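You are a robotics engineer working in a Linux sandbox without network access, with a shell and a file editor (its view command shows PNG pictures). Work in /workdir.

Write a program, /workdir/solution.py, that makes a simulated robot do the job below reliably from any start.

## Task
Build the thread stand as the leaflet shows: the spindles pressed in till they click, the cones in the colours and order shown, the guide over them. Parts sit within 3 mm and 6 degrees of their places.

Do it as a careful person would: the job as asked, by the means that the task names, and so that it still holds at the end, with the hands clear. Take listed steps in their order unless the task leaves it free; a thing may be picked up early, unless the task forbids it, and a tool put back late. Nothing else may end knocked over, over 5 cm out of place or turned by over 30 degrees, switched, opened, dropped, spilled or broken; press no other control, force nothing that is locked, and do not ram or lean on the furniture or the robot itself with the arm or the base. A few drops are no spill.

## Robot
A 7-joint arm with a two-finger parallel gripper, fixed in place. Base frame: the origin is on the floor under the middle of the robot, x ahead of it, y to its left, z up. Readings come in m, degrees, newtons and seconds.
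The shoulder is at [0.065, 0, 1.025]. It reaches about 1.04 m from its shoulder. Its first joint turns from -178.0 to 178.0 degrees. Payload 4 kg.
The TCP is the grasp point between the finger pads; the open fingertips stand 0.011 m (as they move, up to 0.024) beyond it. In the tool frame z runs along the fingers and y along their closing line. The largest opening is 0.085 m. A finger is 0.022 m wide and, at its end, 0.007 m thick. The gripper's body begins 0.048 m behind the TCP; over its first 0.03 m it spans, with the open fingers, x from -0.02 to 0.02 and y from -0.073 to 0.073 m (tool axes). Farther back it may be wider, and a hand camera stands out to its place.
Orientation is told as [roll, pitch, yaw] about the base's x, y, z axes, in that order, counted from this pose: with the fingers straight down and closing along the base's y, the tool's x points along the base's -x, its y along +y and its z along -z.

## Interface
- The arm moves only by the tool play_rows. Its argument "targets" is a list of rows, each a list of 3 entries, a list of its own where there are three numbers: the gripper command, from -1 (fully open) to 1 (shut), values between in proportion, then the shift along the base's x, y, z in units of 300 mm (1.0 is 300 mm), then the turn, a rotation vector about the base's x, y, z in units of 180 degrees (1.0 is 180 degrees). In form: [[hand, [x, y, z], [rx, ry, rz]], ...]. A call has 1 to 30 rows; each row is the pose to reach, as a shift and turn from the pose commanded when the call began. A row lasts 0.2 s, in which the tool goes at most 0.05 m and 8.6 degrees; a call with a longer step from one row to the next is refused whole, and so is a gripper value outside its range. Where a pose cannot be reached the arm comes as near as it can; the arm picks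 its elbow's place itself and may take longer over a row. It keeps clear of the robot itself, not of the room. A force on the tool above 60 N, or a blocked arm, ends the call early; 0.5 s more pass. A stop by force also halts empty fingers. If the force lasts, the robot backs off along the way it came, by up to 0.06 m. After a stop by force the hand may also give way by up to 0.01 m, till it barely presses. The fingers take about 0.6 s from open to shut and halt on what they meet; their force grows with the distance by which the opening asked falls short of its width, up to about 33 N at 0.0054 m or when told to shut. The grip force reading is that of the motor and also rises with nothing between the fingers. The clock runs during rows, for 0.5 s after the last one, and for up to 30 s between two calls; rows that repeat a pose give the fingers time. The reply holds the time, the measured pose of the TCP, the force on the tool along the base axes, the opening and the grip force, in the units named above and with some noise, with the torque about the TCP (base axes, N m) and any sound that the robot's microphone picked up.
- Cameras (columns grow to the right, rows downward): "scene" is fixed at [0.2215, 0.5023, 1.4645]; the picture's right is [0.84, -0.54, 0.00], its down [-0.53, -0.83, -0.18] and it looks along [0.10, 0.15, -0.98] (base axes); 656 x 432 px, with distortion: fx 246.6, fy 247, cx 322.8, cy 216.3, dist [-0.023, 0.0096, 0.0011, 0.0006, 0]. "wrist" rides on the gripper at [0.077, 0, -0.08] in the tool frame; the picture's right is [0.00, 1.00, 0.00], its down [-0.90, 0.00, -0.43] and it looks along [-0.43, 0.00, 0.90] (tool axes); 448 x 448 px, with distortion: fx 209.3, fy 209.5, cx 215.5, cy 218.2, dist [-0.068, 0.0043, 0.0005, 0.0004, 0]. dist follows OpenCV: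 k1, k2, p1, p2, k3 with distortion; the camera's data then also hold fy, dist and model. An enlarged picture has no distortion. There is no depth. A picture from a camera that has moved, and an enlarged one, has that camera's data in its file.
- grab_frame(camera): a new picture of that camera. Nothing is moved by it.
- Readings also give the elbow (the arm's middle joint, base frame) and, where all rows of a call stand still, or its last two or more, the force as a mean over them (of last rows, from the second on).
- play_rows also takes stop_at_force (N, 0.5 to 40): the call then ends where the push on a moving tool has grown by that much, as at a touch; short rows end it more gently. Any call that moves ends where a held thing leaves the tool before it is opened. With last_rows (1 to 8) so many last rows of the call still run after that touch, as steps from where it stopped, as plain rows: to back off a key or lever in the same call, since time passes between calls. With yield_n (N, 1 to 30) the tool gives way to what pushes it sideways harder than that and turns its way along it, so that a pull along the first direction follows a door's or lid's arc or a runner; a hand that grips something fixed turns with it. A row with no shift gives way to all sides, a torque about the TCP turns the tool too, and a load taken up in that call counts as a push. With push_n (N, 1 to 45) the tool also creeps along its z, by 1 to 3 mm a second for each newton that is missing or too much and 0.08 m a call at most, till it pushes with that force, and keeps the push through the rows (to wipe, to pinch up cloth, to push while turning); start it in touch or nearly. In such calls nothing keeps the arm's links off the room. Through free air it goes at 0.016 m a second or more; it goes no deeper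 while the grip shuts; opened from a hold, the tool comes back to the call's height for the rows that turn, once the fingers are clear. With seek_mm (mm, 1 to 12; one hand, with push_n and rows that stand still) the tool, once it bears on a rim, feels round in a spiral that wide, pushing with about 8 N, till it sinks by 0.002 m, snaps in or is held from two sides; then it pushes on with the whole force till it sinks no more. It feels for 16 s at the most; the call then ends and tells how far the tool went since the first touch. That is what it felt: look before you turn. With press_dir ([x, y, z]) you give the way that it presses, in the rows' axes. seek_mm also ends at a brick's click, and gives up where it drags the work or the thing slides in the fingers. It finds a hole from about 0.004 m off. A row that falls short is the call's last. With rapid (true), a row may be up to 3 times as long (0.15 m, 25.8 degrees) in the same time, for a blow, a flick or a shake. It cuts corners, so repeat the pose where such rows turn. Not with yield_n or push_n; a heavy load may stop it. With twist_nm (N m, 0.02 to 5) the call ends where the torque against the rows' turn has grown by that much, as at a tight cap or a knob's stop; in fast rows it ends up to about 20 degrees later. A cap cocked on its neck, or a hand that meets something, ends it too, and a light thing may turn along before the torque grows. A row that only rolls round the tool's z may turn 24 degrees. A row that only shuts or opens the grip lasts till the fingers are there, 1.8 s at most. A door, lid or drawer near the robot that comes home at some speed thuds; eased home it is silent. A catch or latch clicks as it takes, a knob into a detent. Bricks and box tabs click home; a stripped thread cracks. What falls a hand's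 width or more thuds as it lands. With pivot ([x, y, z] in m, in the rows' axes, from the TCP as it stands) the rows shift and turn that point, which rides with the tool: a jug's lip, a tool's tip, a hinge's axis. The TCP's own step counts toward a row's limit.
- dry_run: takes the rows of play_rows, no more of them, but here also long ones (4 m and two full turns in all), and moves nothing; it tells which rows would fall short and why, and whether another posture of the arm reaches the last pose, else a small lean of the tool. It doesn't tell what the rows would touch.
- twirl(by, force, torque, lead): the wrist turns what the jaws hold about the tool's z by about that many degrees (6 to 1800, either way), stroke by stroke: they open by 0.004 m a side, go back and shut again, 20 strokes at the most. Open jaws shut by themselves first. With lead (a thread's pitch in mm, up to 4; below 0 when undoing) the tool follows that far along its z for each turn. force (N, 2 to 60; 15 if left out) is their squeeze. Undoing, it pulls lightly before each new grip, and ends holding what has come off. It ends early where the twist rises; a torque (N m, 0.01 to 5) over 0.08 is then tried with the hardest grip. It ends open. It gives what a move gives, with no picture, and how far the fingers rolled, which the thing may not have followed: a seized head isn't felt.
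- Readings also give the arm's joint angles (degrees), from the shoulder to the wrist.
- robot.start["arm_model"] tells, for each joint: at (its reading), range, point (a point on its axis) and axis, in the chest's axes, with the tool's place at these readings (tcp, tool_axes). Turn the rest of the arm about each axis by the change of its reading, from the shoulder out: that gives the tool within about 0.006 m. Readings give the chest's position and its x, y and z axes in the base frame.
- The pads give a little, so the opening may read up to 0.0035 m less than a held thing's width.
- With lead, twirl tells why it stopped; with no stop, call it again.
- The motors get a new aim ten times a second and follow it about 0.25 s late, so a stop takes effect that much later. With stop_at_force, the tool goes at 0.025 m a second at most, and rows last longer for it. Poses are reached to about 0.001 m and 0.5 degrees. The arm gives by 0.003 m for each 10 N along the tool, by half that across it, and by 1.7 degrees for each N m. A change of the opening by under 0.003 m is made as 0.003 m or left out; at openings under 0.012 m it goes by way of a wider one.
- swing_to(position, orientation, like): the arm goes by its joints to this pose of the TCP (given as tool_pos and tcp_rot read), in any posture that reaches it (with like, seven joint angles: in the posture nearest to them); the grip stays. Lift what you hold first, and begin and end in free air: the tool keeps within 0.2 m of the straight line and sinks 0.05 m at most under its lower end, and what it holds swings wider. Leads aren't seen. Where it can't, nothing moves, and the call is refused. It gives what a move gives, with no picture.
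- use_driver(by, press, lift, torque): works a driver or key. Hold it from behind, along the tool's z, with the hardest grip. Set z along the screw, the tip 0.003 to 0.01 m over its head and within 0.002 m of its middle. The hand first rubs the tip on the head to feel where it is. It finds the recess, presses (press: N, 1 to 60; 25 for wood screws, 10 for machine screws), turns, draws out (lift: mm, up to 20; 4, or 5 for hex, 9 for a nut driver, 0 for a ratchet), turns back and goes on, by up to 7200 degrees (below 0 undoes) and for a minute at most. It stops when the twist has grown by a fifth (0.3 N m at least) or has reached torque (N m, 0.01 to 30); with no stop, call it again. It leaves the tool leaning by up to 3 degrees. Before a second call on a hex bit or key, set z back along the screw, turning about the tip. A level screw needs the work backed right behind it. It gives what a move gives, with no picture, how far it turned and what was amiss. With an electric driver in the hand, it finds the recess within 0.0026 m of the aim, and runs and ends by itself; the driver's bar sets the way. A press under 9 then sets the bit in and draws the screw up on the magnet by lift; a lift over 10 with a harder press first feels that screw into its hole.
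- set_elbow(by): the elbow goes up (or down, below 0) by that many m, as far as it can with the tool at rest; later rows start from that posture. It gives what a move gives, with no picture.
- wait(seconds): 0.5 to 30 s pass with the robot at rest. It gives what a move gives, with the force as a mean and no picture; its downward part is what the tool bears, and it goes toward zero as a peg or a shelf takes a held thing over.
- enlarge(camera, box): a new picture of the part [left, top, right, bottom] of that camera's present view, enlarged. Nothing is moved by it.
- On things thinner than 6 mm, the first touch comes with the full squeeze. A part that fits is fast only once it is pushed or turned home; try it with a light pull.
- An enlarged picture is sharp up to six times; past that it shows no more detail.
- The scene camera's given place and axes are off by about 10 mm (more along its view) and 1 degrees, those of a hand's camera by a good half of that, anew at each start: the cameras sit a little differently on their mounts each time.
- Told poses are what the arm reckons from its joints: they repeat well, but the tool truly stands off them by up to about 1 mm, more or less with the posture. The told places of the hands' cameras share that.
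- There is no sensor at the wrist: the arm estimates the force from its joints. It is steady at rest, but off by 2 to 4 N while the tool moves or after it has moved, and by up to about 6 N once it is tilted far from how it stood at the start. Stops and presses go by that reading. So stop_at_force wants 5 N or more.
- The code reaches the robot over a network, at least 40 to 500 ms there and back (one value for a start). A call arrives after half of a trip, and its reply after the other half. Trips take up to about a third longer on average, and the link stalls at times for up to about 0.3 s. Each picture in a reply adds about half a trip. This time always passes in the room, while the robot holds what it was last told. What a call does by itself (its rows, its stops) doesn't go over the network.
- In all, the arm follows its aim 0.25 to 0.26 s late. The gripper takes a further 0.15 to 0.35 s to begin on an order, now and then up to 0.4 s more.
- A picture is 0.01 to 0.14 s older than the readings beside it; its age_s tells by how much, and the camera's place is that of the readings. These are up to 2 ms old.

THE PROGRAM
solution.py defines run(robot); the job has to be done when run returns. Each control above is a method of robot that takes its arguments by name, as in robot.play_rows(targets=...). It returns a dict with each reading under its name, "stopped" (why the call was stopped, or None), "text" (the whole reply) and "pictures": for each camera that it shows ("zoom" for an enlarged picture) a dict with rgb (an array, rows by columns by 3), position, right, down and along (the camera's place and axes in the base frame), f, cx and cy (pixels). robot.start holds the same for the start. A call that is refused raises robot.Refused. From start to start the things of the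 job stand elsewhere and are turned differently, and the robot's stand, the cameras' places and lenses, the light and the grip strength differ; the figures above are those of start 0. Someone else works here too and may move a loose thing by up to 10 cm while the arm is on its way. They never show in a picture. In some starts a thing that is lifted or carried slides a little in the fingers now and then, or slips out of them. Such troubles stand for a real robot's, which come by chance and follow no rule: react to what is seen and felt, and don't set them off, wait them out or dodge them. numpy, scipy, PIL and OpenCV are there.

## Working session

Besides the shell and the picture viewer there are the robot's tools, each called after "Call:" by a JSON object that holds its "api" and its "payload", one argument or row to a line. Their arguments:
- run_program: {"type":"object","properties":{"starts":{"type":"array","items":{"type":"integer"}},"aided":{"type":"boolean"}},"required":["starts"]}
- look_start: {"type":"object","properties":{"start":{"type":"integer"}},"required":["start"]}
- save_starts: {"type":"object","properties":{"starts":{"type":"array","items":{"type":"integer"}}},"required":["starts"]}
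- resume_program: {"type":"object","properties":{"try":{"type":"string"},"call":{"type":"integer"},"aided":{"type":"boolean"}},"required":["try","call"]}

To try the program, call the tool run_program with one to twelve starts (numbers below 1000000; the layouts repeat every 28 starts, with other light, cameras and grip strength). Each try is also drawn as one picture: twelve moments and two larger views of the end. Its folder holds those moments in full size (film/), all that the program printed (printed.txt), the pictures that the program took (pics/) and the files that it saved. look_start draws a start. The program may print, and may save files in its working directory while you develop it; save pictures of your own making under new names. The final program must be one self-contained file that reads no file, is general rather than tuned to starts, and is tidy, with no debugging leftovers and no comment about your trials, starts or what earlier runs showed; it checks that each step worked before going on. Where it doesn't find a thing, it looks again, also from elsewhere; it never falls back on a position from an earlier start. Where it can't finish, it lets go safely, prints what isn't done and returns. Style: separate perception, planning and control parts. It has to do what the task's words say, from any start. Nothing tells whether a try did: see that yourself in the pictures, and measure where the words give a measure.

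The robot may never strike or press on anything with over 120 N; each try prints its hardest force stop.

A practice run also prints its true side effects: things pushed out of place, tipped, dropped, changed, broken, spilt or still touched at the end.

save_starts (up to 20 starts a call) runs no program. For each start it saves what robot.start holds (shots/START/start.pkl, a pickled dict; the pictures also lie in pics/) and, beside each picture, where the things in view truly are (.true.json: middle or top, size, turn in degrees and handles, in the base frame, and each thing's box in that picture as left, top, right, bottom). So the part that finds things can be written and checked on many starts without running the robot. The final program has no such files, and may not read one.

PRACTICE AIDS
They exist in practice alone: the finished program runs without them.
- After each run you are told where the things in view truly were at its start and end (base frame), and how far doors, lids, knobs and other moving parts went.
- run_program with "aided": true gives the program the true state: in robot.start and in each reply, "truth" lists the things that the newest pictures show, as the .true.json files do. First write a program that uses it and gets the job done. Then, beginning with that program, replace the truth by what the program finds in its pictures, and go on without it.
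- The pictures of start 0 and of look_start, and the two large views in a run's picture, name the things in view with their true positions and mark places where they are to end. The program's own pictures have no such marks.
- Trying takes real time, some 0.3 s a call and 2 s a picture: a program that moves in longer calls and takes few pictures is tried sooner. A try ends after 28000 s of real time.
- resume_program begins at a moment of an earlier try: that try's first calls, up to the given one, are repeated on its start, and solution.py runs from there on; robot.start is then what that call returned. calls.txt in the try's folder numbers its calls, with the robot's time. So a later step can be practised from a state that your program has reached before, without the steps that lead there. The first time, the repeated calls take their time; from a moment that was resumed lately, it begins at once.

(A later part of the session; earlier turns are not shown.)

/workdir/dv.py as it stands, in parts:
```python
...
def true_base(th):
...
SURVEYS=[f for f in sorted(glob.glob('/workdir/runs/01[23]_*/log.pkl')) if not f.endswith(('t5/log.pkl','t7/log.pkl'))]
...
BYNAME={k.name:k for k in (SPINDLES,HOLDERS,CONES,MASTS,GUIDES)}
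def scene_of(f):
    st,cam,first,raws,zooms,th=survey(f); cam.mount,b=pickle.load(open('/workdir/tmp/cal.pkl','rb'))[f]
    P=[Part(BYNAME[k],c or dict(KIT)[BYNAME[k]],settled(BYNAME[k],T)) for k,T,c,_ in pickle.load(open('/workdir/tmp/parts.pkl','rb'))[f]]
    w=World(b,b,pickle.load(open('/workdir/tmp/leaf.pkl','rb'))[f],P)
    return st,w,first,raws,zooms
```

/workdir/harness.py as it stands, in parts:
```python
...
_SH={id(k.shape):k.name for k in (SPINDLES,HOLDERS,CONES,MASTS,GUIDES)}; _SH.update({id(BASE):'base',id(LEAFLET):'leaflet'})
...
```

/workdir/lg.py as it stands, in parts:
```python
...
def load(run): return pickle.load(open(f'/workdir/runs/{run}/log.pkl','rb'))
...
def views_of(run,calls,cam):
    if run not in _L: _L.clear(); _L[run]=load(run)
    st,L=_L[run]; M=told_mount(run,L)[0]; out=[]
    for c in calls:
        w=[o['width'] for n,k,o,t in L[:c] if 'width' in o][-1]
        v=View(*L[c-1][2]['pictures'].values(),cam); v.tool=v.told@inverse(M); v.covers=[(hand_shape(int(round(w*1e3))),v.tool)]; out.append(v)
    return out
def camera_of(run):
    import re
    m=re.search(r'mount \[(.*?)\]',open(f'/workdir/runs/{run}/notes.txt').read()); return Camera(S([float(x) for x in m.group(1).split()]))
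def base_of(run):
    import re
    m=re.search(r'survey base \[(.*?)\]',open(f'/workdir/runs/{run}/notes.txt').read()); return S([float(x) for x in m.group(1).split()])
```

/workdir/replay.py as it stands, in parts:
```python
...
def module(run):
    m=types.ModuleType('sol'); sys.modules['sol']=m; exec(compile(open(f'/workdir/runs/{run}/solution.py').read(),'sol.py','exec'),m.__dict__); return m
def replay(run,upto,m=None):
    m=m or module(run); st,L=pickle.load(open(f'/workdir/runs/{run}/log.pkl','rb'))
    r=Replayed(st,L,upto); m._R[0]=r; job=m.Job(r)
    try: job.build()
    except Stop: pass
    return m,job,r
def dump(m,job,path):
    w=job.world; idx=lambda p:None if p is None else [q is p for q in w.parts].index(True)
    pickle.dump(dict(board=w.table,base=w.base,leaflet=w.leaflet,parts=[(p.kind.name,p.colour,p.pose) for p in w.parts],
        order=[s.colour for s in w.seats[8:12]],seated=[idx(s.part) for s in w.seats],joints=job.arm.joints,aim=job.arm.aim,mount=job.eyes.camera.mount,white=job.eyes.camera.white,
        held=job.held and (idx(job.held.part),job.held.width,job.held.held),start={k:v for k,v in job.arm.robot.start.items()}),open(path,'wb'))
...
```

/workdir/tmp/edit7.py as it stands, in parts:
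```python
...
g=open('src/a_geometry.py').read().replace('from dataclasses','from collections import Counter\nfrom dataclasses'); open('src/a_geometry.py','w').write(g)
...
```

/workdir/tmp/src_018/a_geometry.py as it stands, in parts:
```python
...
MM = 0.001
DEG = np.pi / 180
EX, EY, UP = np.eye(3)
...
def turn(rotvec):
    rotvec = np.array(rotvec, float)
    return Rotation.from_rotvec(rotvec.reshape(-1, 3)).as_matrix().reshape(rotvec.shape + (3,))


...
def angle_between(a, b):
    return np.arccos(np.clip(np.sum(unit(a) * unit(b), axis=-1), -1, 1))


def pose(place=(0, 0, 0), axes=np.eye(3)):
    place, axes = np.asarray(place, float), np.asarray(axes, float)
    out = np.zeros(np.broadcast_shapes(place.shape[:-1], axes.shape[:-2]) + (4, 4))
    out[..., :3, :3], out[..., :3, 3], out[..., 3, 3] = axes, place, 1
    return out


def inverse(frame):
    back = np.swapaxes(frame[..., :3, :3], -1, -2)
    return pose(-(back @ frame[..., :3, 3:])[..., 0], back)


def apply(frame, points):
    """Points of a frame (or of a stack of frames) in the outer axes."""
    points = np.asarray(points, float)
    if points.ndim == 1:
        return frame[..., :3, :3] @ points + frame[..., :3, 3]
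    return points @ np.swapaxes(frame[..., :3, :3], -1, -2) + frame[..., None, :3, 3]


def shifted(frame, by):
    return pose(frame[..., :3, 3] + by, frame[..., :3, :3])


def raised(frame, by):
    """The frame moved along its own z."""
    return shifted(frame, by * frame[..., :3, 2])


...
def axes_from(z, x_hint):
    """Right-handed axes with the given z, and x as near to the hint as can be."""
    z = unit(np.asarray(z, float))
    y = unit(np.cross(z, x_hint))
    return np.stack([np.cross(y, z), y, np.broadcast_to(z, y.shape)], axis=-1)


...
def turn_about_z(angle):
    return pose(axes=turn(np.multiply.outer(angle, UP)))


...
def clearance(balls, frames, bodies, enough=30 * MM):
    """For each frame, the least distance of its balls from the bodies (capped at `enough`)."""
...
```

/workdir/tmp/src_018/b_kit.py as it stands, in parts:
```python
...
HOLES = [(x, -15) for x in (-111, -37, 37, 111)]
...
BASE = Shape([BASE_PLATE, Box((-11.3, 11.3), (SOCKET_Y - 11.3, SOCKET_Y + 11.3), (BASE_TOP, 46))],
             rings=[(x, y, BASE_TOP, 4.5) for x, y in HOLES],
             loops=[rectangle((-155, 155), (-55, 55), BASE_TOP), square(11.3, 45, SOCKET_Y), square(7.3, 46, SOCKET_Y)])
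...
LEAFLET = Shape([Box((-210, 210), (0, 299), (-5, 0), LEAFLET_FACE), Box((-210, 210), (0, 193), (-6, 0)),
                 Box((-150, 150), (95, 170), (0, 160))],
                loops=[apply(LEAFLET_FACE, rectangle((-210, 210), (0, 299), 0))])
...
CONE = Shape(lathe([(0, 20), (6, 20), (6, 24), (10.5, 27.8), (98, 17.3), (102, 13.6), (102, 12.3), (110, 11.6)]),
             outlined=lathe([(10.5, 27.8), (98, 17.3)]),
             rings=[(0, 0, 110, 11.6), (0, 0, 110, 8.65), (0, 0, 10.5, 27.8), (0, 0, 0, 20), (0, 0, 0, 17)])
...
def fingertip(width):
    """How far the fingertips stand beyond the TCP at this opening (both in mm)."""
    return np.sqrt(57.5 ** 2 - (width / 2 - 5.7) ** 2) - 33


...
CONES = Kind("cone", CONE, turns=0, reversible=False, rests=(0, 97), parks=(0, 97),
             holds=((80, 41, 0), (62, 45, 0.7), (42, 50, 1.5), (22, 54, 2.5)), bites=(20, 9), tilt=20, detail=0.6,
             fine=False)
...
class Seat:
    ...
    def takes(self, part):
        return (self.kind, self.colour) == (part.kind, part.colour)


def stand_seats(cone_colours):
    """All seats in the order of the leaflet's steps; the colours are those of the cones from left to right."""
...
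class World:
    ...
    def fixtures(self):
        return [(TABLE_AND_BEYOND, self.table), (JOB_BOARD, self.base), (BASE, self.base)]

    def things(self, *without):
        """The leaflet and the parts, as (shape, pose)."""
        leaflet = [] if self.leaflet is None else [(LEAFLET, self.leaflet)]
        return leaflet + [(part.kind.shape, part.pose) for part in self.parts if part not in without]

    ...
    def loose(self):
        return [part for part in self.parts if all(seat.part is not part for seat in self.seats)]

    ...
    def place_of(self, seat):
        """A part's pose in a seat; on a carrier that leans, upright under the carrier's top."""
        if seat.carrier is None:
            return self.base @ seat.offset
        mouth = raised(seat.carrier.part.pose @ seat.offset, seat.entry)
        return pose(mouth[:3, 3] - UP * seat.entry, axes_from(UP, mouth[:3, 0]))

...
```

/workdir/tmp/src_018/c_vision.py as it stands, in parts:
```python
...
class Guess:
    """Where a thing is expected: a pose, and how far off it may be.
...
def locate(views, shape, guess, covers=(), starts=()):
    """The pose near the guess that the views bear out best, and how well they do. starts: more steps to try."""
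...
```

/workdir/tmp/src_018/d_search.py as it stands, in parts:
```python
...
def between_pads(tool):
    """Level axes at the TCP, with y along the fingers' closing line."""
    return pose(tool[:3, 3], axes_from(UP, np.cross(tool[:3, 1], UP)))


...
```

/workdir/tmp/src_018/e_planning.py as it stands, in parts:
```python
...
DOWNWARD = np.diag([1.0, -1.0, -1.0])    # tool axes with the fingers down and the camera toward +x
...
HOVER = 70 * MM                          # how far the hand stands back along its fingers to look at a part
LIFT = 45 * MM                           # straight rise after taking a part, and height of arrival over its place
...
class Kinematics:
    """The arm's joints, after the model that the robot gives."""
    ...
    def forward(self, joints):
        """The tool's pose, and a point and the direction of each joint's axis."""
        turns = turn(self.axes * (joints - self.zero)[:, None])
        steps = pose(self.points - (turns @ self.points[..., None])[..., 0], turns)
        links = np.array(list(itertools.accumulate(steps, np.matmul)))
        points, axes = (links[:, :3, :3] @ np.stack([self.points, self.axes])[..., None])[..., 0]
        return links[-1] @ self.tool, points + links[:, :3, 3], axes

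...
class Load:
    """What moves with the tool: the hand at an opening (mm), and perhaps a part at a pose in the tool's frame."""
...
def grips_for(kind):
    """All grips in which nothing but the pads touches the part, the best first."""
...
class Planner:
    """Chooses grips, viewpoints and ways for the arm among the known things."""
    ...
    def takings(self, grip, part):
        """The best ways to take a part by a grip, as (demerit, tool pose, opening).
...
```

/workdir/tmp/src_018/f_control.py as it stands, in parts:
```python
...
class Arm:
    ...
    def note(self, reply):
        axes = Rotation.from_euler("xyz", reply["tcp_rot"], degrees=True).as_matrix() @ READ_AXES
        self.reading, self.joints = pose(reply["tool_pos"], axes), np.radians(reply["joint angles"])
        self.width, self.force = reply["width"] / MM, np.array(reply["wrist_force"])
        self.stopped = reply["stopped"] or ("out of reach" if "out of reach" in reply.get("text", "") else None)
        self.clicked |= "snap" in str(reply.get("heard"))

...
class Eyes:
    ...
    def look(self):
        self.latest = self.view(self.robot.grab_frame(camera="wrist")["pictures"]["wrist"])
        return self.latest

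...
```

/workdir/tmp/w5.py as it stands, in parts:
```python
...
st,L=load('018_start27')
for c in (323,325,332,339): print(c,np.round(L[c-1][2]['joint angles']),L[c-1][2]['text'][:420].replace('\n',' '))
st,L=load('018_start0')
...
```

```bash
cd /workdir && cat > tmp/w6.py <<'EOF'
import sys; sys.path.append('tmp')
from t22 import *
for n in sys.argv[1:]:
    f=[f for f in SURVEYS if f.endswith('start%s/log.pkl'%n)][0]
    st,w,first,raws,zooms=scene_of(f)
    K=Kinematics(st); P=Planner(K,w); w.seats=stand_seats(['white','red','yellow','blue'])
    for s in w.seats[:12]:
        if s.colour=='red': continue
        p=[p for p in w.loose() if s.takes(p)][0]; p.pose=w.place_of(s); s.part=p
    red=[p for p in w.parts if p.colour=='red'][0]; T0=red.pose
    print(n,(apply(inverse(w.base),red.middle)/MM).round(0),'green',[(apply(inverse(w.base),p.middle)/MM).round(0) for p in w.parts if p.colour=='green'])
    def desc(g):
        tip=apply(g.tool,UP*fingertip(g.width)*MM); z=g.tool[:3,2]; s=np.hypot(*z[:2]); return g.width,round(angle_between(-UP,z)/DEG),round((tip[:2]@z[:2]/s+.011*abs(z[2]))/MM)
    G=[g for g in grips_for(CONES) if desc(g)[1]>100 and desc(g)[2]>12]
    for dx,dy in((0,0),(-20,0),(-40,0),(-60,0),(-80,0),(-20,-25),(-40,-25),(-60,-25)):
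        red.pose=shifted(T0,w.base[:3,:3]@np.array([dx,dy,0])*MM)
        r=sorted((round(t[0],1),desc(g),t[2]) for g in G for t in P.takings(g,red)[:1])
        print('  ',dx,dy,[(float(a),b,int(c)) for a,b,c in r[:3]],flush=True)
EOF
./py tmp/w6.py 0 9 > tmp/o1.txt & ./py tmp/w6.py 6 27 > tmp/o2.txt; wait; cat tmp/o1.txt tmp/o2.txt; grep -l dry_run runs/*/calls.txt | head
```

```text
0 [-255.  157.    9.] green [array([-296.,  -18.,   54.])]
   0 0 []
   -20 0 []
   -40 0 []
   -60 0 []
   -80 0 []
   -20 -25 [(3.9, (54, 118, 16), 20)]
   -40 -25 []
   -60 -25 []
9 [-282.  152.   11.] green [array([-295.,  -18.,   55.])]
   0 0 [(1.6, (50, 128, 16), 20), (2.3, (41, 138, 16), 25), (3.1, (45, 138, 16), 20)]
   -20 0 [(1.7, (41, 138, 16), 20), (1.8, (54, 118, 16), 20), (2.1, (50, 128, 16), 25)]
   -40 0 [(2.4, (50, 128, 16), 25), (9.6, (45, 138, 16), 25)]
   -60 0 [(2.8, (50, 128, 16), 25), (4.0, (50, 138, 16), 25)]
   -80 0 [(3.4, (50, 138, 16), 25)]
   -20 -25 [(2.6, (50, 118, 16), 25), (3.1, (45, 128, 16), 25), (14.0, (54, 118, 16), 20)]
   -40 -25 []
   -60 -25 [(3.4, (45, 138, 16), 25)]
6 [-291.  151.   12.] green [array([-295.,  -20.,   56.])]
   0 0 [(4.2, (50, 128, 16), 25)]
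   -20 0 []
   -40 0 []
   -60 0 []
   -80 0 []
   -20 -25 []
   -40 -25 []
   -60 -25 []
27 [-264.  142.   12.] green [array([-295.,  -18.,   55.])]
   0 0 [(3.6, (54, 118, 16), 25), (5.4, (41, 138, 16), 25), (7.3, (50, 128, 16), 7)]
   -20 0 [(1.2, (54, 118, 16), 20), (2.5, (50, 118, 16), 25), (3.5, (50, 128, 16), 25)]
   -40 0 [(3.0, (54, 118, 16), 20), (4.8, (41, 138, 16), 25), (7.1, (50, 128, 16), 25)]
   -60 0 [(3.0, (54, 118, 16), 20), (3.7, (50, 138, 16), 25), (6.9, (50, 128, 16), 25)]
   -80 0 [(2.6, (50, 128, 16), 25), (3.4, (50, 138, 16), 25)]
   -20 -25 [(2.0, (54, 108, 15), 20), (2.6, (45, 118, 16), 25), (4.2, (50, 118, 16), 25)]
   -40 -25 [(2.9, (45, 118, 16), 25), (7.2, (54, 108, 15), 20), (7.6, (50, 118, 16), 25)]
   -60 -25 [(5.8, (45, 138, 16), 25), (5.9, (50, 118, 16), 25), (10.8, (41, 138, 16), 20)]
runs/005_start0/calls.txt
runs/014_start5/calls.txt
runs/014_start7/calls.txt
```

```bash
cd /workdir && grep -c "measure_load \([3-9]\|[1-9][0-9]\)\." runs/01[568]_*/notes.txt; grep -h "measure_load \([3-9]\|[1-9][0-9]\)\." runs/018_start14/notes.txt runs/018_start6/notes.txt| tr '\n' ' '; cat > tmp/w7.py <<'EOF'
import sys; sys.path.append('tmp')
from t22 import *
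rng=np.random.default_rng(0)
for n in sys.argv[1:]:
    f=[f for f in SURVEYS if f.endswith('start%s/log.pkl'%n)][0]
    st,w,first,raws,zooms=scene_of(f)
    K=Kinematics(st); P=Planner(K,w); w.seats=stand_seats(['white','red','yellow','blue'])
    for s in w.seats[:12]:
        if s.colour=='red': continue
        p=[p for p in w.loose() if s.takes(p)][0]; p.pose=w.place_of(s); s.part=p
    red=[p for p in w.parts if p.colour=='red'][0]
    F=pose(red.pose[:3,3],axes_from(red.pose[:3,2],UP))   # x up
    for h,wd in((22,54),(42,50),(62,45)):
      for sk in(0,15,30):
        def ev(X):
            tilt,roll,skew=X.T*DEG
            ov=np.minimum(12,(15-11*np.abs(np.cos(tilt)))/np.sin(tilt))
            G=raised(pose(UP*h*MM,turn(-EY*tilt[:,None])@DOWNWARD),((ov-fingertip(wd))*MM)[:,None])
            T=F@turn_about_z(roll)@G
            c=apply(F,UP*h*MM); T=pose(c)@turn_about_z(skew)@pose(-c)@T
            extra=int(round(wd*(1/np.cos(sk*DEG)-1)+11*np.tan(sk*DEG)))
            backed=np.stack([raised(T,-b) for b in np.linspace(0,HOVER,4)],1)
            strain=np.max([K.strain(p) for p in(T,backed[:,-1],shifted(T,UP*LIFT))],0)
            B=Load(wd+7+extra).balls
            cl=lambda b:clearance(B,backed,b,15*MM).min(1)/MM
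            out=np.c_[cl(w.fixtures()),cl([(LEAFLET,w.leaflet)]),cl(w.things(red)[1:]),cl([(CONE,red.pose)]),strain]
            return np.min(out[:,:4]+(2,0,0,5),1)-np.where(np.isfinite(strain),2*strain,99),out
        X=np.c_[rng.uniform(105,152,300),rng.uniform(-50,50,300),rng.uniform(-sk,sk,300)]
        for it,sg in enumerate((5,2.5,1)):
            s,o=ev(X); b=np.argsort(-s)[:6]; Xb=X[b]; X=np.vstack([Xb,np.repeat(Xb,20,0)+rng.normal(size=(120,3))*sg]); X[:,2]=np.clip(X[:,2],-sk,sk)
        s,o=ev(X); k=s.argmax(); print(n,h,sk,X[k].round(0),o[k].round(1),flush=True)
EOF
./py tmp/w7.py 0 > tmp/o1.txt & ./py tmp/w7.py 6 > tmp/o2.txt; wait; cat tmp/o1.txt tmp/o2.txt; cat > tmp/w8.py <<'EOF'
from lg import *
st,L=load('014_start7')
for n,k,o,t in L:
    if n=='dry_run': print({a:b for a,b in o.items() if a not in('pictures','truth')}); break
EOF
./py tmp/w8.py
```

```text
runs/015_start1/notes.txt:0
runs/015_start3/notes.txt:0
runs/016_start0/notes.txt:5
runs/016_start1/notes.txt:3
runs/016_start14/notes.txt:0
runs/016_start6/notes.txt:1
runs/018_start0/notes.txt:3
runs/018_start14/notes.txt:0
runs/018_start27/notes.txt:1
runs/018_start6/notes.txt:4
 234 measure_load 13.8 w46.1  252 measure_load 9.1 w12.0  257 measure_load 9.5 w12.0  273 measure_load 22.7 w20.4 0 22 0 [122. -43.   0.] [-40.9  -8.5  15.    1.4   2.3]
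0 22 15 [123. -42.   3.] [-40.8  -9.   15.    3.2   2.3]
0 22 30 [120. -45.  -2.] [-40.9  -7.   15.    6.7   2.3]
0 42 0 [123. -46.   0.] [-41.7  -9.3  15.    3.    2.3]
0 42 15 [124. -45.   3.] [-41.9  -8.8  15.    4.8   2.2]
0 42 30 [123. -46.   1.] [-41.8  -9.2  15.   10.    2.2]
0 62 0 [124. -49.   0.] [-43.1 -10.4  15.    2.9   2.2]
0 62 15 [121. -51.  -4.] [-43.5 -10.7  15.    4.6   2.1]
0 62 30 [121. -51.  -6.] [-43.1 -10.4  15.    7.9   2.2]
6 22 0 [135. -51.   0.] [-49.    5.5   8.7   1.7   1.3]
6 22 15 [139. -46.   9.] [-49.   -1.9  12.2   2.5   1.4]
6 22 30 [138. -47.   2.] [-49.    3.    6.1   6.7   1.4]
6 42 0 [134. -53.   0.] [-49.2  -5.7  15.    2.4   1.6]
6 42 15 [142. -45.   8.] [-49.2  -8.5  15.    2.4   1.8]
6 42 30 [133. -54.  -7.] [-49.2  -0.9  14.5   5.9   1.6]
6 62 0 [135. -54.   0.] [-49.4 -10.9  15.    2.3   2. ]
6 62 15 [142. -46.  11.] [-49.4 -10.   15.    1.8   2.1]
6 62 30 [142. -46.  10.] [-49.4 -10.3  15.    2.8   2.1]
{'stopped': None, 'text': 'every row is in reach', 'every row is in reach': ''}
```

```bash
cd /workdir && sed -i 's/axes_from(red.pose\[:3,2\],UP))/axes_from(red.pose[:3,2],-UP))/; s/T=F@turn_about_z(roll)@G/T=F@turn_about_z(roll)@G@turn_about_z(np.pi*FLIP)/; s/for sk in(0,15,30):/for sk,FLIP in((0,0),(20,0),(0,1),(20,1)):/; s/print(n,h,sk,/print(n,h,sk,FLIP,/' tmp/w7.py; ./py tmp/w7.py 0 > tmp/o1.txt & ./py tmp/w7.py 6 > tmp/o2.txt; wait; cat tmp/o1.txt tmp/o2.txt; cat > tmp/w8.py <<'EOF'
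from lg import *
for r in('014_start7','014_start5','005_start0'):
  try: st,L=load(r)
  except Exception: continue
  for e in L:
    if e[0]=='dry_run' and 'every row' not in e[2]['text']: print({a:b for a,b in e[2].items() if a not in('pictures','truth')}); break
EOF
./py tmp/w8.py; grep -h -i "dry" runs/005_start0/printed.txt | head -3;  cut -c1-150 runs/018_start6/notes.txt | grep -v "track_base\|relocate\|heard\|deliver done\|vanished" | awk '$1>=222'
```

```text
0 22 0 0 [135.  10.   0.] [4.7 1.1 1.1 1.7 0.8]
0 22 20 0 [129.  13. -11.] [3.7 5.4 5.5 3.3 1.6]
0 22 0 1 [123.  28.   0.] [-4.8 -5.7 -0.5  1.4  0.9]
0 22 20 1 [111.  24. -20.] [-2.   0.  -0.1  3.1  1.7]
0 42 0 0 [143.  24.   0.] [-6.2 -4.2  6.1  2.   0.1]
0 42 20 0 [134.  18. -16.] [-2.3 -0.3  5.6 -1.1  1.6]
0 42 0 1 [124.  29.   0.] [-7.4 -6.6 13.4  3.   1. ]
0 42 20 1 [121.  25. -20.] [-5.5 -4.3 -4.3 -1.9  1.5]
0 62 0 0 [147.  12.   0.] [-2.9 -4.6 -4.1 -1.   0.7]
0 62 20 0 [147.  20.  -1.] [-6.7 -4.7 -1.  -0.4  0.4]
0 62 0 1 [138.  23.   0.] [-7.5 -6.9 -6.   1.3  1. ]
0 62 20 1 [129.  23. -13.] [-7.4 -5.4 -1.2 -0.7  1.6]
6 22 0 0 [124.  11.   0.] [4.4 9.9 6.5 1.3 1.5]
6 22 20 0 [130.  -5.  19.] [8.8 7.8 7.9 3.  0.9]
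6 22 0 1 [116.  32.   0.] [-6.3 -5.3 -5.3  1.5  1.8]
6 22 20 1 [129.   3.  20.] [10.5  3.8  3.8  2.8  2.5]
6 42 0 0 [130.   8.   0.] [ 4.3 11.7  6.1  2.6  1.5]
6 42 20 0 [132.   4.   8.] [7.6 7.5 7.8 2.6 1.2]
6 42 0 1 [125.  27.   0.] [-5.5 -4.4 -4.4  2.9  1.6]
6 42 20 1 [141.   2.  20.] [-1.3 -0.8 -0.7 -3.7  2.3]
6 62 0 0 [135.   7.   0.] [3.  7.1 5.  2.3 1.5]
6 62 20 0 [136.   2.   7.] [7.2 6.3 8.5 1.3 1.4]
6 62 0 1 [130.  21.   0.] [-3.8 -5.3 -5.1  2.5  2. ]
6 62 20 1 [133.  10.   6.] [ 2.  -1.5 -1.3  3.4  2.5]
{'stopped': None, 'text': 'would fall short: row 2, 3 (row 2: joint 6 at its end (1 is at the shoulder); short by 0.054 m and 20.0 degrees; another posture of the arm reaches the last pose)', 'would fall short': 'row 2, 3 (row 2: joint 6 at its end (1 is at the shoulder); short by 0.054 m and 20.0 degrees; another posture of the arm reaches the last pose)'}
 223 lower off [0.3 0.2 -3.5 0.2 0.0 -0.1] F [-1.6 -1.5  1.7]  stopped in row 8: th
 225 plan red cone c4.7 o20 take[257.4 -133.0 25.5 -174.8 1.9 41.2] leave[-37.0 -24.8 87.1 -85.1 -85.1 -57.5] 
 230   locate_gripped cone 0.77 d[0.0 0.5 0.0 0.2 -0.6 0.0]
 231 take width 46.1
 234   locate_in_hand cone 0.55 d[0.0 0.3 -12.6 0.2 2.3 -0.1]
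 234   locate_in_hand cone 0.86 d[-0.6 0.1 -2.3 0.1 11.1 -0.1]
 234 measure_load 13.8 w46.1
 236 lower off [-0.4 0.4 2.0 0.2 -0.0 -0.1] F [-1.1  0.6  3.1]  stopped in row 12: t
 236 insert off [-0.4 0.4 2.0 0.2 -0.0 -0.1] F [-1.1  0.6  3.1] 
 238   is_seated cone 0.89 d[0.4 -0.1 1.0 -0.4 -0.0 0.0]
 240 repose [ 40.  29. -44.  64.  20.  94. -14.]
 240 plan white mast c6.9 o25 take[48.8 -100.7 29.0 -178.4 0.3 23.6] leave[15.9 38.4 186.0 -0.0 -104.0 -0.0] 
 247   locate_gripped mast 0.76 d[0.7 0.4 -0.1 0.3 0.3 0.1]
 248 take width 12.0
 252   locate_in_hand mast 0.73 d[0.0 0.2 -0.5 -0.0 -3.0 -0.0]
 252 measure_load 9.1 w12.0
 257   locate_in_hand mast 0.66 d[-0.0 -0.2 -0.2 -0.1 3.2 0.1]
 257 measure_load 9.5 w12.0
 259 lower off [-0.5 0.0 0.2 0.2 -0.0 0.0] F [-3.2  1.8  0.7]  stopped in row 8: th
 259 insert off [-0.5 0.0 0.2 0.2 -0.0 0.0] F [-3.2  1.8  0.7] 
 261   is_seated mast 0.75 d[-0.7 0.1 -0.3 0.0 -0.4 -0.5]
 261 plan teal guide c4.0 o20 take[-2.6 -208.7 31.1 126.0 128.6 0.4] leave[-186.6 -98.1 32.8 -126.7 126.4 1.6] PARK
 268   locate_gripped guide 0.90 d[-0.0 0.6 -0.4 0.1 0.4 -0.1]
 269 take width 20.4
 273   locate_in_hand guide 0.80 d[0.4 0.1 -16.5 -0.0 -5.8 -0.1]
 273 measure_load 22.7 w20.4
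 276   locate_in_hand guide 0.79 d[0.2 0.0 -0.2 -0.0 0.2 -0.0]
 276 measure_load 0.3 w20.4
 278 lower off [-0.3 -0.0 2.7 -0.2 0.0 -0.1] F [-0.9  1.   1.2]  stopped in row 8: th
 282 repose [ 41.  29. -44.  64.  20.  94. -14.]
 282 plan teal guide c2.4 o20 take[-186.8 -106.6 28.3 -102.9 -103.5 -38.8] leave[-2.3 34.2 267.2 -117.0 -115.9 -20.7] 
 289   locate_gripped guide 0.72 d[-0.4 0.7 -0.0 -0.3 -0.8 -0.3]
 290 take width 20.9
 293   locate_in_hand guide 0.72 d[-0.2 -0.1 0.3 0.1 0.1 0.1]
 293 measure_load 0.5 w20.9
 298   locate_in_hand guide 0.69 d[0.3 -0.1 0.7 0.2 1.1 0.2]
 298 measure_load 1.1 w20.9
 298   locate_mouth mast 0.77 d[0.3 -0.9 -0.7 0.1 0.5 0.5]
 300 lower off [-0.0 0.0 0.2 0.3 -0.1 -0.1] F [-1.8  0.7  1.2]  stopped in row 8: th
 300 insert off [-0.0 0.0 0.2 0.3 -0.1 -0.1] F [-1.8  0.7  1.2] 
 302   is_seated guide 0.78 d[-0.1 -5.2 -0.5 1.6 0.3 0.3]
 306   is_seated cone 0.68 d[0.5 -1.0 -0.1 0.6 0.4 -0.0]
 306   is_seated cone 0.81 d[1.1 -2.0 0.8 0.5 0.2 0.0]
 306   is_seated cone 0.77 d[2.1 -1.5 -0.8 0.5 0.2 0.0]
 306   is_seated cone 0.66 d[2.4 0.5 -1.5 1.3 -0.0 -0.0]
 306   is_seated mast 0.51 d[0.2 0.7 0.0 1.3 0.1 -0.2]
 306   is_seated guide 0.61 d[-0.0 -4.2 0.6 2.5 0.6 0.4]
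 306 inspect ok
 308 repose [ 41.  29. -44.  64.  20.  94. -14.]
```

```bash
cd /workdir && cat replay.py; cat > tmp/v7.py <<'EOF'
"""dump all in-hand measurements of a run"""
import sys,pickle,numpy as np
from replay import *
run=sys.argv[1]; m=module(run); out=[]
def rec(views,shape,kind,prior,got,why):
    r=m._R[0]
    calls=[i+1 for i,e in enumerate(r.log) if e[0] in('grab_frame','enlarge')][-len(views):]
    mid=m.apply(views[-1].tool@prior,shape.middle)
    T=[t for t in r.log[-1][2].get('truth',[]) if kind in t['name'] and (kind!='cone' or 'holder' not in t['name'])]
    t=min(T,key=lambda t:np.linalg.norm(t['centre']-mid)) if T else None
    out.append(dict(run=run,calls=calls,kind=kind,prior=prior,got=got,truth=t,why=why,tool=views[-1].tool))
old=m.locate_in_hand; oldg=m.locate_gripped
def lih(views,shape,held):
    g=old(views,shape,held); rec(views,shape,m._SH[id(shape)],held,g,'hand'); return g
def lg_(views,shape,exp,covers):
    g=oldg(views,shape,exp,covers); rec(views,shape,m._SH[id(shape)],m.inverse(views[-1].tool)@exp,g,'grip'); return g
m.locate_in_hand=lih; m.locate_gripped=lg_
try: replay(run,int(sys.argv[2]),m)
finally: pickle.dump(out,open(f'tmp/inhand_{run}.pkl','wb')); print(run,len(out))
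EOF
(./py tmp/v7.py 018_start6 305 > tmp/o1.txt 2>&1;  ./py tmp/v7.py 018_start14 270 >> tmp/o1.txt 2>&1) & (./py tmp/v7.py 018_start27 322 > tmp/o2.txt 2>&1; ./py tmp/v7.py 018_start0 286 >> tmp/o2.txt 2>&1) & wait; tail -n 3 tmp/o1.txt tmp/o2.txt
```

```text
"""replay a run's own solution.py against its log; stop at a call and hand back the job"""
import pickle,sys,types,numpy as np,time
class Stop(BaseException): pass
class Replayed:
    class Refused(Exception): pass
    def __init__(s,st,L,upto): s.start=st; s.L=L; s.i=0; s.upto=upto; s.log=L[:0]
    def __getattr__(s,name):
        def call(**kw):
            if s.i>=s.upto: raise Stop
            n,k,o,t=s.L[s.i]; s.i+=1; s.log=s.L[:s.i]
            assert n==name,(s.i,n,name)
            return o
        return call
def module(run):
    m=types.ModuleType('sol'); sys.modules['sol']=m; exec(compile(open(f'/workdir/runs/{run}/solution.py').read(),'sol.py','exec'),m.__dict__); return m
def replay(run,upto,m=None):
    m=m or module(run); st,L=pickle.load(open(f'/workdir/runs/{run}/log.pkl','rb'))
    r=Replayed(st,L,upto); m._R[0]=r; job=m.Job(r)
    try: job.build()
    except Stop: pass
    return m,job,r
def dump(m,job,path):
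    w=job.world; idx=lambda p:None if p is None else [q is p for q in w.parts].index(True)
    pickle.dump(dict(board=w.table,base=w.base,leaflet=w.leaflet,parts=[(p.kind.name,p.colour,p.pose) for p in w.parts],
        order=[s.colour for s in w.seats[8:12]],seated=[idx(s.part) for s in w.seats],joints=job.arm.joints,aim=job.arm.aim,mount=job.eyes.camera.mount,white=job.eyes.camera.white,
        held=job.held and (idx(job.held.part),job.held.width,job.held.held),start={k:v for k,v in job.arm.robot.start.items()}),open(path,'wb'))
if __name__=='__main__':
    t=time.time(); m,job,r=replay(sys.argv[1],int(sys.argv[2])); dump(m,job,f'/workdir/tmp/state_{sys.argv[1]}_{sys.argv[2]}.pkl'); print(r.i,time.time()-t); print('\n'.join(m.NOTES[-3:]))
==> tmp/o1.txt <==
018_start6 43
018_start14 38

==> tmp/o2.txt <==
Setback: there is no way to take the cone
Setback: the part slipped out of the fingers
018_start0 39
```

```bash
cd /workdir && cat > tmp/v8.py <<'EOF'
from lg import *
import d_search
R=[x for r in ('0','6','14','27') for x in pickle.load(open(f'tmp/inhand_018_start{r}.pkl','rb'))]
def err(x,H):
    T=x['tool']@H; b=base_of(x['run']); e=(apply(T,BYNAME[x['kind']].shape.middle)-x['truth']['centre'])/MM
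    A=between_pads(x['tool'])[:3,:3]
    return np.r_[e@A,angle_between(T[:3,2],UP)/DEG].round(1)
if __name__=='__main__':
  for k in('spindle','cone holder','cone','mast','guide'):
    E=np.array([err(x,x['got']) for x in R if x['kind']==k and x['truth'] and x['got'] is not None and x['why']=='hand']); print(k,len(E),E[:,:3].mean(0).round(1),E[:,:3].std(0).round(1),np.abs(E[:,:3]).max(0))
  for i,x in enumerate(R):
    if x['truth'] is None or x['kind'] not in('mast','cone'): continue
    if x['kind']=='cone' and np.abs(err(x,x['got'])[:2]).max()<1.6: continue
    print(i,x['run'][9:],x['calls'],x['kind'],x['why'],'prior',err(x,x['prior']),'got',err(x,x['got']),'tilt',x['truth']['tilt'])
EOF
./py tmp/v8.py
```

```text
spindle 34 [-0.3  0.5  0.8] [0.8 0.7 0.9] [1.9 1.9 2.6]
cone holder 34 [-0.3  0.2  0.9] [1.1 1.  0.9] [2.1 2.1 2.3]
cone 17 [-0.4  0.5  0.5] [1.1 0.7 1.5] [2.1 1.5 3.2]
mast 8 [1.7 0.8 0.6] [1.1 1.1 1.1] [3.5 2.1 2.3]
guide 11 [-0.   0.4  0.8] [0.7 0.8 1.1] [1.  1.6 2. ]
28 0 [207] cone grip prior [-1.6  0.7  1.4  0.1] got [-1.6 -0.2  1.4  0.2] tilt 0
32 0 [235] cone grip prior [ -0.5  -4.3  -2.2 100.5] got [-0.1 -2.1 -1.5 99.6] tilt 97
33 0 [248, 249] mast grip prior [ 1.3  0.6  2.4 88.6] got [ 0.6  0.3  2.  88.1] tilt 90
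34 0 [252, 253] mast hand prior [ 1.9  0.8 -0.3  0.3] got [3.5 1.2 2.3 2. ] tilt 178
35 0 [255, 257, 258] mast hand prior [3.1 1.1 1.7 0.4] got [2.2 0.9 2.2 0.7] tilt 180
66 6 [196] cone hand prior [-1.6  1.1  1.8  0.1] got [-1.7  1.1  1.   0.3] tilt 0
69 6 [217] cone grip prior [-3.2 -1.2 -2.9 94.2] got [-2.9 -0.9 -3.  95.1] tilt 97
72 6 [234] cone hand prior [0.3 1.1 1.6 0.2] got [-2.1  1.2  1.3 11.1] tilt 11
73 6 [246, 247] mast grip prior [-0.9 -1.   0.7 90.3] got [-0.3 -0.4  0.4 90. ] tilt 90
74 6 [251, 252] mast hand prior [-0.6  1.9  0.   0.4] got [ 2.   2.1 -1.3  2.9] tilt 1
75 6 [254, 256, 257] mast hand prior [ 2.   1.6 -0.5  0.3] got [-0.7  1.3  0.3  3.5] tilt 3
114 14 [232, 233] mast grip prior [-1.9 -0.1  1.6 90.1] got [ 1.6 -0.6  1.5 90. ] tilt 90
115 14 [236, 237] mast hand prior [ 1.4 -1.  -2.2  0.4] got [ 1.4 -1.   0.4  0.5] tilt 179
116 14 [239, 241, 242] mast hand prior [ 1.6 -1.1 -2.5  0.5] got [ 1.6 -1.2 -0.5  0.3] tilt 180
147 27 [208] cone grip prior [ 0.1  0.9 -4.   0.3] got [ 1.5  1.6 -3.9  1.5] tilt 0
148 27 [211] cone hand prior [ 2.1  1.1 -4.3  0.1] got [ 1.9  1.  -1.8  0.3] tilt 1
149 27 [220] cone grip prior [ 0.4  0.8 -0.5  0.1] got [ 0.9  1.7 -0.3  0.4] tilt 0
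153 27 [244] cone grip prior [ 2.1 -2.4  4.6 97.7] got [ 2.1 -2.4  4.6 97.7] tilt 97
159 27 [286, 287] mast grip prior [ 0.7 -0.1  2.1 89.9] got [ 0.5  0.7  2.1 90. ] tilt 90
160 27 [290, 291] mast hand prior [2.  1.2 0.7 0.2] got [2.1 1.5 0.7 0.3] tilt 180
161 27 [293, 295, 296] mast hand prior [1.3 1.2 1.  0.1] got [1.2 1.4 1.  0.4] tilt 180
```

```bash
cd /workdir && cat > tmp/w9.py <<'EOF'
from lg import *
run,a,b,name=sys.argv[1],int(sys.argv[2]),int(sys.argv[3]),sys.argv[4]
st,L=load(run); B=true_base([t for n,k,o,_ in L for t in o.get('truth',[]) if 'stand base' in t['name']])
for c in range(a,b+1):
    o=L[c-1][2]
    for t in o.get('truth',[]):
        if name in t['name']: print(c,L[c-1][0][:5],(apply(inverse(B),t['centre'])/MM).round(1),t['tilt'],t['yaw'],'tool',(apply(inverse(B),o['tool_pos'])/MM).round(1) if 'tool_pos' in o else '',o.get('width',''))
EOF
./py tmp/w9.py 018_start27 257 265 red; ./py tmp/w9.py 018_start6 231 238 red;  ./py tmp/w9.py 016_start1 205 240 blue | tail -22
```

```text
257 grab_ [ 247.5 -166.9   21. ] 97 -155.0 tool  
258 play_ [ 247.5 -166.9   66. ] 97 -155.0 tool [ 279.  -166.7   70.6] 0.042
259 play_ [ 21.9 -55.9 205. ] 26 95.0 tool [ 31.5 -45.8 234.1] 0.042
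260 play_ [-36.8 -15.6 213. ] 2 117.0 tool [-30.4 -15.7 244.2] 0.042
261 grab_ [-36.8 -15.6 213. ] 2 117.0 tool  
262 play_ [-35.4 -15.6 174. ] 2 117.0 tool [-29.1 -15.9 205.5] 0.042
263 play_ [-35.4 -14.1  78. ] 2 117.0 tool [-29.  -14.6 109. ] 0.042
264 play_ [-33.2 -14.8  77. ] 0 117.0 tool [ 21.1 -15.8 159.1] 0.0543
265 grab_ [-33.2 -14.8  77. ] 0 117.0 tool  
231 play_ [ 244.7 -131.5   63. ] 86 -139.0 tool [ 256.1 -131.5   72.8] 0.0461
232 play_ [-37.5 -13.4 212. ] 11 -80.0 tool [-37.7 -23.4 223.6] 0.0461
233 play_ [-37.5 -13.4 212. ] 11 -81.0 tool [-37.4 -23.5 223.9] 0.0461
234 grab_ [-37.5 -13.4 212. ] 11 -80.0 tool  
235 play_ [-38.2 -15.6 174. ] 0 -81.0 tool [-38.2 -23.6 186.7] 0.0461
236 play_ [-38.2 -15.6  77. ] 0 -81.0 tool [-38.4 -23.8  90.3] 0.0461
237 play_ [-37.5 -16.3  77. ] 0 -81.0 tool [-37.8 -83.  127.9] 0.0581
238 grab_ [-37.5 -16.3  77. ] 0 -81.0 tool  
219 play_ [113.1 -15.6  77. ] 0 -40.0 tool [  0.2 -42.9 208.2] 0.0252
220 grab_ [113.1 -15.6  77. ] 0 -40.0 tool  
221 play_ [113.1 -15.6  77. ] 0 -40.0 tool [   0.8 -170.5  100.9] 0.0412
222 grab_ [113.1 -15.6  77. ] 0 -40.0 tool  
223 enlar [113.1 -15.6  77. ] 0 -40.0 tool  
224 play_ [113.1 -15.6  77. ] 0 -40.0 tool [   0.8 -148.1   35.1] 0.0412
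225 play_ [113.1 -15.6  77. ] 0 -40.0 tool [  -0.1 -147.8   35.6] 0.0204
226 play_ [113.1 -15.6  77. ] 0 -40.0 tool [   0.4 -148.    80.2] 0.0204
227 play_ [113.1 -15.6  77. ] 0 -40.0 tool [  0.6  30.1 333.2] 0.0204
228 grab_ [113.1 -15.6  77. ] 0 -40.0 tool  
229 enlar [113.1 -15.6  77. ] 0 -40.0 tool  
230 play_ [113.1 -15.6  77. ] 0 -40.0 tool [ 18.2   3.9 302.2] 0.0204
231 enlar [113.1 -15.6  77. ] 0 -40.0 tool  
232 play_ [113.1 -15.6  77. ] 0 -40.0 tool [-21.8   7.8 302. ] 0.0204
233 enlar [113.1 -15.6  77. ] 0 -40.0 tool  
234 play_ [113.1 -15.6  77. ] 0 -40.0 tool [  0.6  33.2 294.8] 0.0204
235 play_ [113.1 -15.6  77. ] 0 -40.0 tool [ -0.4  31.6 273.8] 0.0204
236 play_ [113.1 -15.6  77. ] 0 -40.0 tool [  0.1  33.  273.7] 0.0204
237 play_ [113.1 -15.6  77. ] 0 -40.0 tool [ -0.   31.8 312. ] 0.0204
238 wait [113.1 -15.6  77. ] 0 -40.0 tool [ -0.   31.8 311.7] 0.0204
239 play_ [113.1 -15.6  77. ] 0 -40.0 tool [  0.1  32.2 333.3] 0.0204
240 grab_ [113.1 -15.6  77. ] 0 -40.0 tool  
```

```bash
cd /workdir && cat > tmp/w10.py <<'EOF'
from lg import *
st,L=load('018_start27'); K=Kinematics(st); print(K.points.round(3),np.degrees(K.limits).round(0),K.upper,K.fore,K.hand)
def d(o):
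    T,P,A=K.forward(np.radians(o['joint angles'])); return T,P
for c,(n,k,o,t) in enumerate(L,1):
    if 'joint angles' in o and "robot's body" in o['text']:
        T,P=d(o); print(c,'wrist',P[5].round(3),'h %.3f'%np.hypot(*(P[5]-K.shoulder)[:2]),'r %.3f'%np.linalg.norm(P[5]-K.shoulder),'axis %.3f'%np.hypot(*P[5][:2]),'elbow',P[3].round(2),np.round(o['joint angles']),K.strain(T).round(1))
rows=[]
import glob
for r in glob.glob('runs/01[568]_*'):
    st,L=load(r[5:]); K=Kinematics(st)
    for c,(n,k,o,t) in enumerate(L,1):
        if 'joint angles' in o and 'out of reach' not in o['text']:
            T,P=d(o); rows.append((round(np.hypot(*(P[5]-K.shoulder)[:2]),3),round(np.linalg.norm(P[5]-K.shoulder),3),round(P[5][2],2),round(o['joint angles'][3]),r[5:],c))
        elif 'out of reach' in o.get('text','') and "robot's body" not in o['text']: print(r,c,o['text'][o['text'].index('out of reach'):][:200])
for x in sorted(rows)[:12]: print(x)
EOF
./py tmp/w10.py
```

```text
[[ 0.06  0.    0.9 ]
 [ 0.07 -0.    1.02]
 [ 0.09  0.06  1.23]
 [ 0.1   0.12  1.43]
 [ 0.16  0.32  1.37]
 [ 0.19  0.41  1.35]
 [ 0.19  0.41  1.18]] [[-175.  175.]
 [-126.  126.]
 [-175.  175.]
 [  12.  145.]
 [-175.  175.]
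 [-117.  117.]
 [-175.  175.]] 0.4207692241597525 0.3143881200045574 0.30950003231017614
325 wrist [-0.07  0.25  1.3 ] h 0.285 r 0.393 axis 0.259 elbow [0.19 0.11 1.41] [ 45.  25. -95. 116.  72.  95. -72.] 0.0
332 wrist [-0.01  0.24  1.3 ] h 0.251 r 0.376 axis 0.239 elbow [ 0.06 -0.04  1.44] [ 82.  -4. -22. 120.  32.  51. -56.] 0.3
339 wrist [0.   0.23 1.3 ] h 0.237 r 0.364 axis 0.227 elbow [ 0.03 -0.05  1.44] [ 51.  -8. -45. 122.  27.  46. -51.] 0.5
346 wrist [-0.01  0.26  1.31] h 0.272 r 0.395 axis 0.260 elbow [ 0.06 -0.02  1.45] [ 67.  -1. -37. 116.  29.  58. -51.] 0.1
353 wrist [-0.02  0.26  1.31] h 0.273 r 0.395 axis 0.257 elbow [ 0.09 -0.    1.44] [157.  -5.  47. 118.  34.  62. -59.] 0.1
362 wrist [-0.07  0.25  1.3 ] h 0.284 r 0.392 axis 0.258 elbow [0.19 0.11 1.41] [ 45.  24. -95. 116.  72.  94. -72.] 0.0
369 wrist [-0.01  0.24  1.3 ] h 0.252 r 0.376 axis 0.239 elbow [ 0.06 -0.03  1.44] [ 82.  -4. -22. 120.  33.  51. -56.] 0.3
376 wrist [0.   0.23 1.3 ] h 0.238 r 0.364 axis 0.228 elbow [ 0.03 -0.05  1.44] [ 50.  -8. -47. 122.  27.  46. -51.] 0.5
(np.float64(0.196), np.float64(0.341), np.float64(1.3), 126, '018_start14', 269)
(np.float64(0.196), np.float64(0.359), np.float64(1.33), 122, '018_start14', 271)
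(np.float64(0.208), np.float64(0.358), np.float64(1.32), 123, '018_start27', 381)
(np.float64(0.216), np.float64(0.363), np.float64(1.32), 122, '018_start27', 337)
(np.float64(0.217), np.float64(0.361), np.float64(1.31), 123, '018_start27', 377)
(np.float64(0.218), np.float64(0.364), np.float64(1.32), 122, '018_start27', 374)
(np.float64(0.219), np.float64(0.362), np.float64(1.31), 123, '018_start27', 340)
(np.float64(0.235), np.float64(0.367), np.float64(1.31), 121, '018_start27', 367)
(np.float64(0.236), np.float64(0.368), np.float64(1.31), 121, '018_start27', 330)
(np.float64(0.238), np.float64(0.379), np.float64(1.32), 120, '018_start27', 333)
(np.float64(0.238), np.float64(0.379), np.float64(1.32), 120, '018_start27', 370)
(np.float64(0.241), np.float64(0.354), np.float64(1.28), 123, '018_start0', 286)
```

```bash
cd /workdir && cat > tmp/w11.py <<'EOF'
from lg import *
import re
for run in sys.argv[1:]:
    cam=camera_of(run); b0=base_of(run); notes=open(f'runs/{run}/notes.txt').read()
    calls=sorted({int(c) for c in re.findall(r'(\d+)   is_seated cone 0.[6-9]',notes)})
    st,L=load(run); B=true_base([t for n,k,o,_ in L for t in o.get('truth',[]) if 'stand base' in t['name']])
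    for c in calls:
        insp=len(re.findall(r'%d   is_seated cone'%c,notes))>1
        v=views_of(run,[c-2,c] if insp else [c],cam)
        T=[t for t in L[c-1][2]['truth'] if 'thread cone' in t['name'] and abs(t['centre'][2]-.827)<.003]
        P=[(t,apply(inverse(B),t['centre'])/MM) for t in T]
        cov=[(CONE,b0@pose([p[0]*MM,-.015,.022])) for t,p in P]
        base,bb=locate(v,BASE,Guess(b0,(1.5,1.5,1.5,.05,.05,.2),b0),cov)
        tool=apply(inverse(b0),v[-1].tool[:3,3])/MM
        for k,(t,p) in enumerate(P):
            hx=min(HOLES,key=lambda h:abs(h[0]-p[0]))[0]
            if not insp and k!=np.argmin([abs(q[0]-apply(inverse(b0),raised(v[-1].tool,.07)[:3,3])[0]/MM) for _,q in P]): continue
            out=[]
            for bs in(b0,base):
                F=bs@pose([hx*MM,-.015,.022])
                f,s=locate(v,CONE,Guess(F,(2.5,2.5,.3,.2,.2,.1),F),cov[:k]+cov[k+1:]); out.append((inverse(F)@f)[:3,3]/MM)
            print(run[4:],c,'I' if insp else ' ','true',(p[:2]-(hx,-15)).round(1),'survey',out[0].round(1),'tracked',out[1].round(1),'%.2f %.2f'%(s,bb))
EOF
./py tmp/w11.py 018_start0 018_start6 > tmp/o1.txt & ./py tmp/w11.py 018_start14 018_start27 > tmp/o2.txt; wait; cat tmp/o1.txt tmp/o2.txt
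```

```text
start0 202   true [-0.  -1.3] survey [-0.6 -1.6  0. ] tracked [-0.3 -1.1  0. ] 0.91 0.79
start0 214   true [0.  0.2] survey [-0.3 -0.5  0.1] tracked [ 0.3 -0.2  0.1] 0.91 0.75
start0 226   true [-0.2 -0.6] survey [-0.3 -0.9  0.1] tracked [ 0.4 -0.1  0.1] 0.97 0.81
start0 287 I true [-0.  -1.3] survey [-0.1 -2.1  0.1] tracked [-0.3 -1.9  0.1] 0.79 0.64
start0 287 I true [-0.2 -0.6] survey [-0.4 -1.   0. ] tracked [-0.5 -0.7  0. ] 0.85 0.64
start0 287 I true [0.  0.2] survey [-0.1 -1.1 -0.1] tracked [-0.2 -0.8 -0.1] 0.77 0.64
start6 188   true [ 1.2 -0.6] survey [0.7 0.1 0. ] tracked [ 0.5 -0.1  0. ] 0.95 0.65
start6 200   true [ 0.7 -0.6] survey [ 0.2 -1.1  0. ] tracked [ 1. -1.  0.] 0.90 0.76
start6 212   true [ 0.7 -0.6] survey [ 0.5 -0.9 -0. ] tracked [ 0.6 -1.1 -0. ] 0.91 0.78
start6 238   true [-0.5 -1.3] survey [0.4 0.3 0.1] tracked [ 0.4 -1.2  0. ] 0.89 0.80
start6 306 I true [ 0.7 -0.6] survey [ 0.4 -1.6 -0. ] tracked [ 0.5 -1.1  0. ] 0.68 0.72
start6 306 I true [-0.5 -1.3] survey [ 0.8 -2.6  0. ] tracked [ 1.  -2.4  0.1] 0.80 0.72
start6 306 I true [ 1.2 -0.6] survey [ 0.4 -1.2 -0.1] tracked [ 0.5 -0.9  0. ] 0.79 0.72
start6 306 I true [ 0.7 -0.6] survey [ 2.2 -2.9 -0. ] tracked [-0.  -1.5 -0. ] 0.66 0.72
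start14 190   true [-0.7 -0.6] survey [-1.4 -0.4  0. ] tracked [-1.  -0.2  0. ] 0.92 0.79
start14 202   true [-0.2 -0.6] survey [-0.5 -0.5  0.1] tracked [-0.2  0.1  0.1] 0.97 0.74
start14 214   true [ 0.7 -0.6] survey [ 0.4 -1.1  0.1] tracked [ 0.6 -0.1  0.1] 0.97 0.82
start14 226   true [-0.5 -1.3] survey [-0.9 -1.1  0.1] tracked [-0.6 -0.7  0.1] 0.97 0.85
start14 270 I true [-0.7 -0.6] survey [-2.5 -1.3 -0.2] tracked [-2.1 -0.5  0. ] 0.80 0.75
start14 270 I true [-0.5 -1.3] survey [-2.1 -1.9 -0. ] tracked [-1.6 -1.1  0.1] 0.83 0.75
start14 270 I true [-0.2 -0.6] survey [-1.  -1.2 -0.1] tracked [-0.5 -0.7 -0. ] 0.83 0.75
start14 270 I true [ 0.7 -0.6] survey [-0.3 -0.6 -0. ] tracked [-0.   0.2 -0. ] 0.74 0.75
start27 215   true [-0.7 -0.6] survey [-0.9 -0.  -0.1] tracked [-0.8 -0.2 -0. ] 0.91 0.64
start27 227   true [0.  0.2] survey [ 0.3 -0.2 -0. ] tracked [ 0.2 -0.2 -0. ] 0.96 0.72
start27 239   true [ 0.5 -1.3] survey [ 0.1 -0.   0.1] tracked [ 1.  -0.3  0.1] 0.97 0.69
start27 265   true [3.8 0.2] survey [ 3.   0.7 -0. ] tracked [ 2.4 -0.3 -0. ] 0.94 0.85
```

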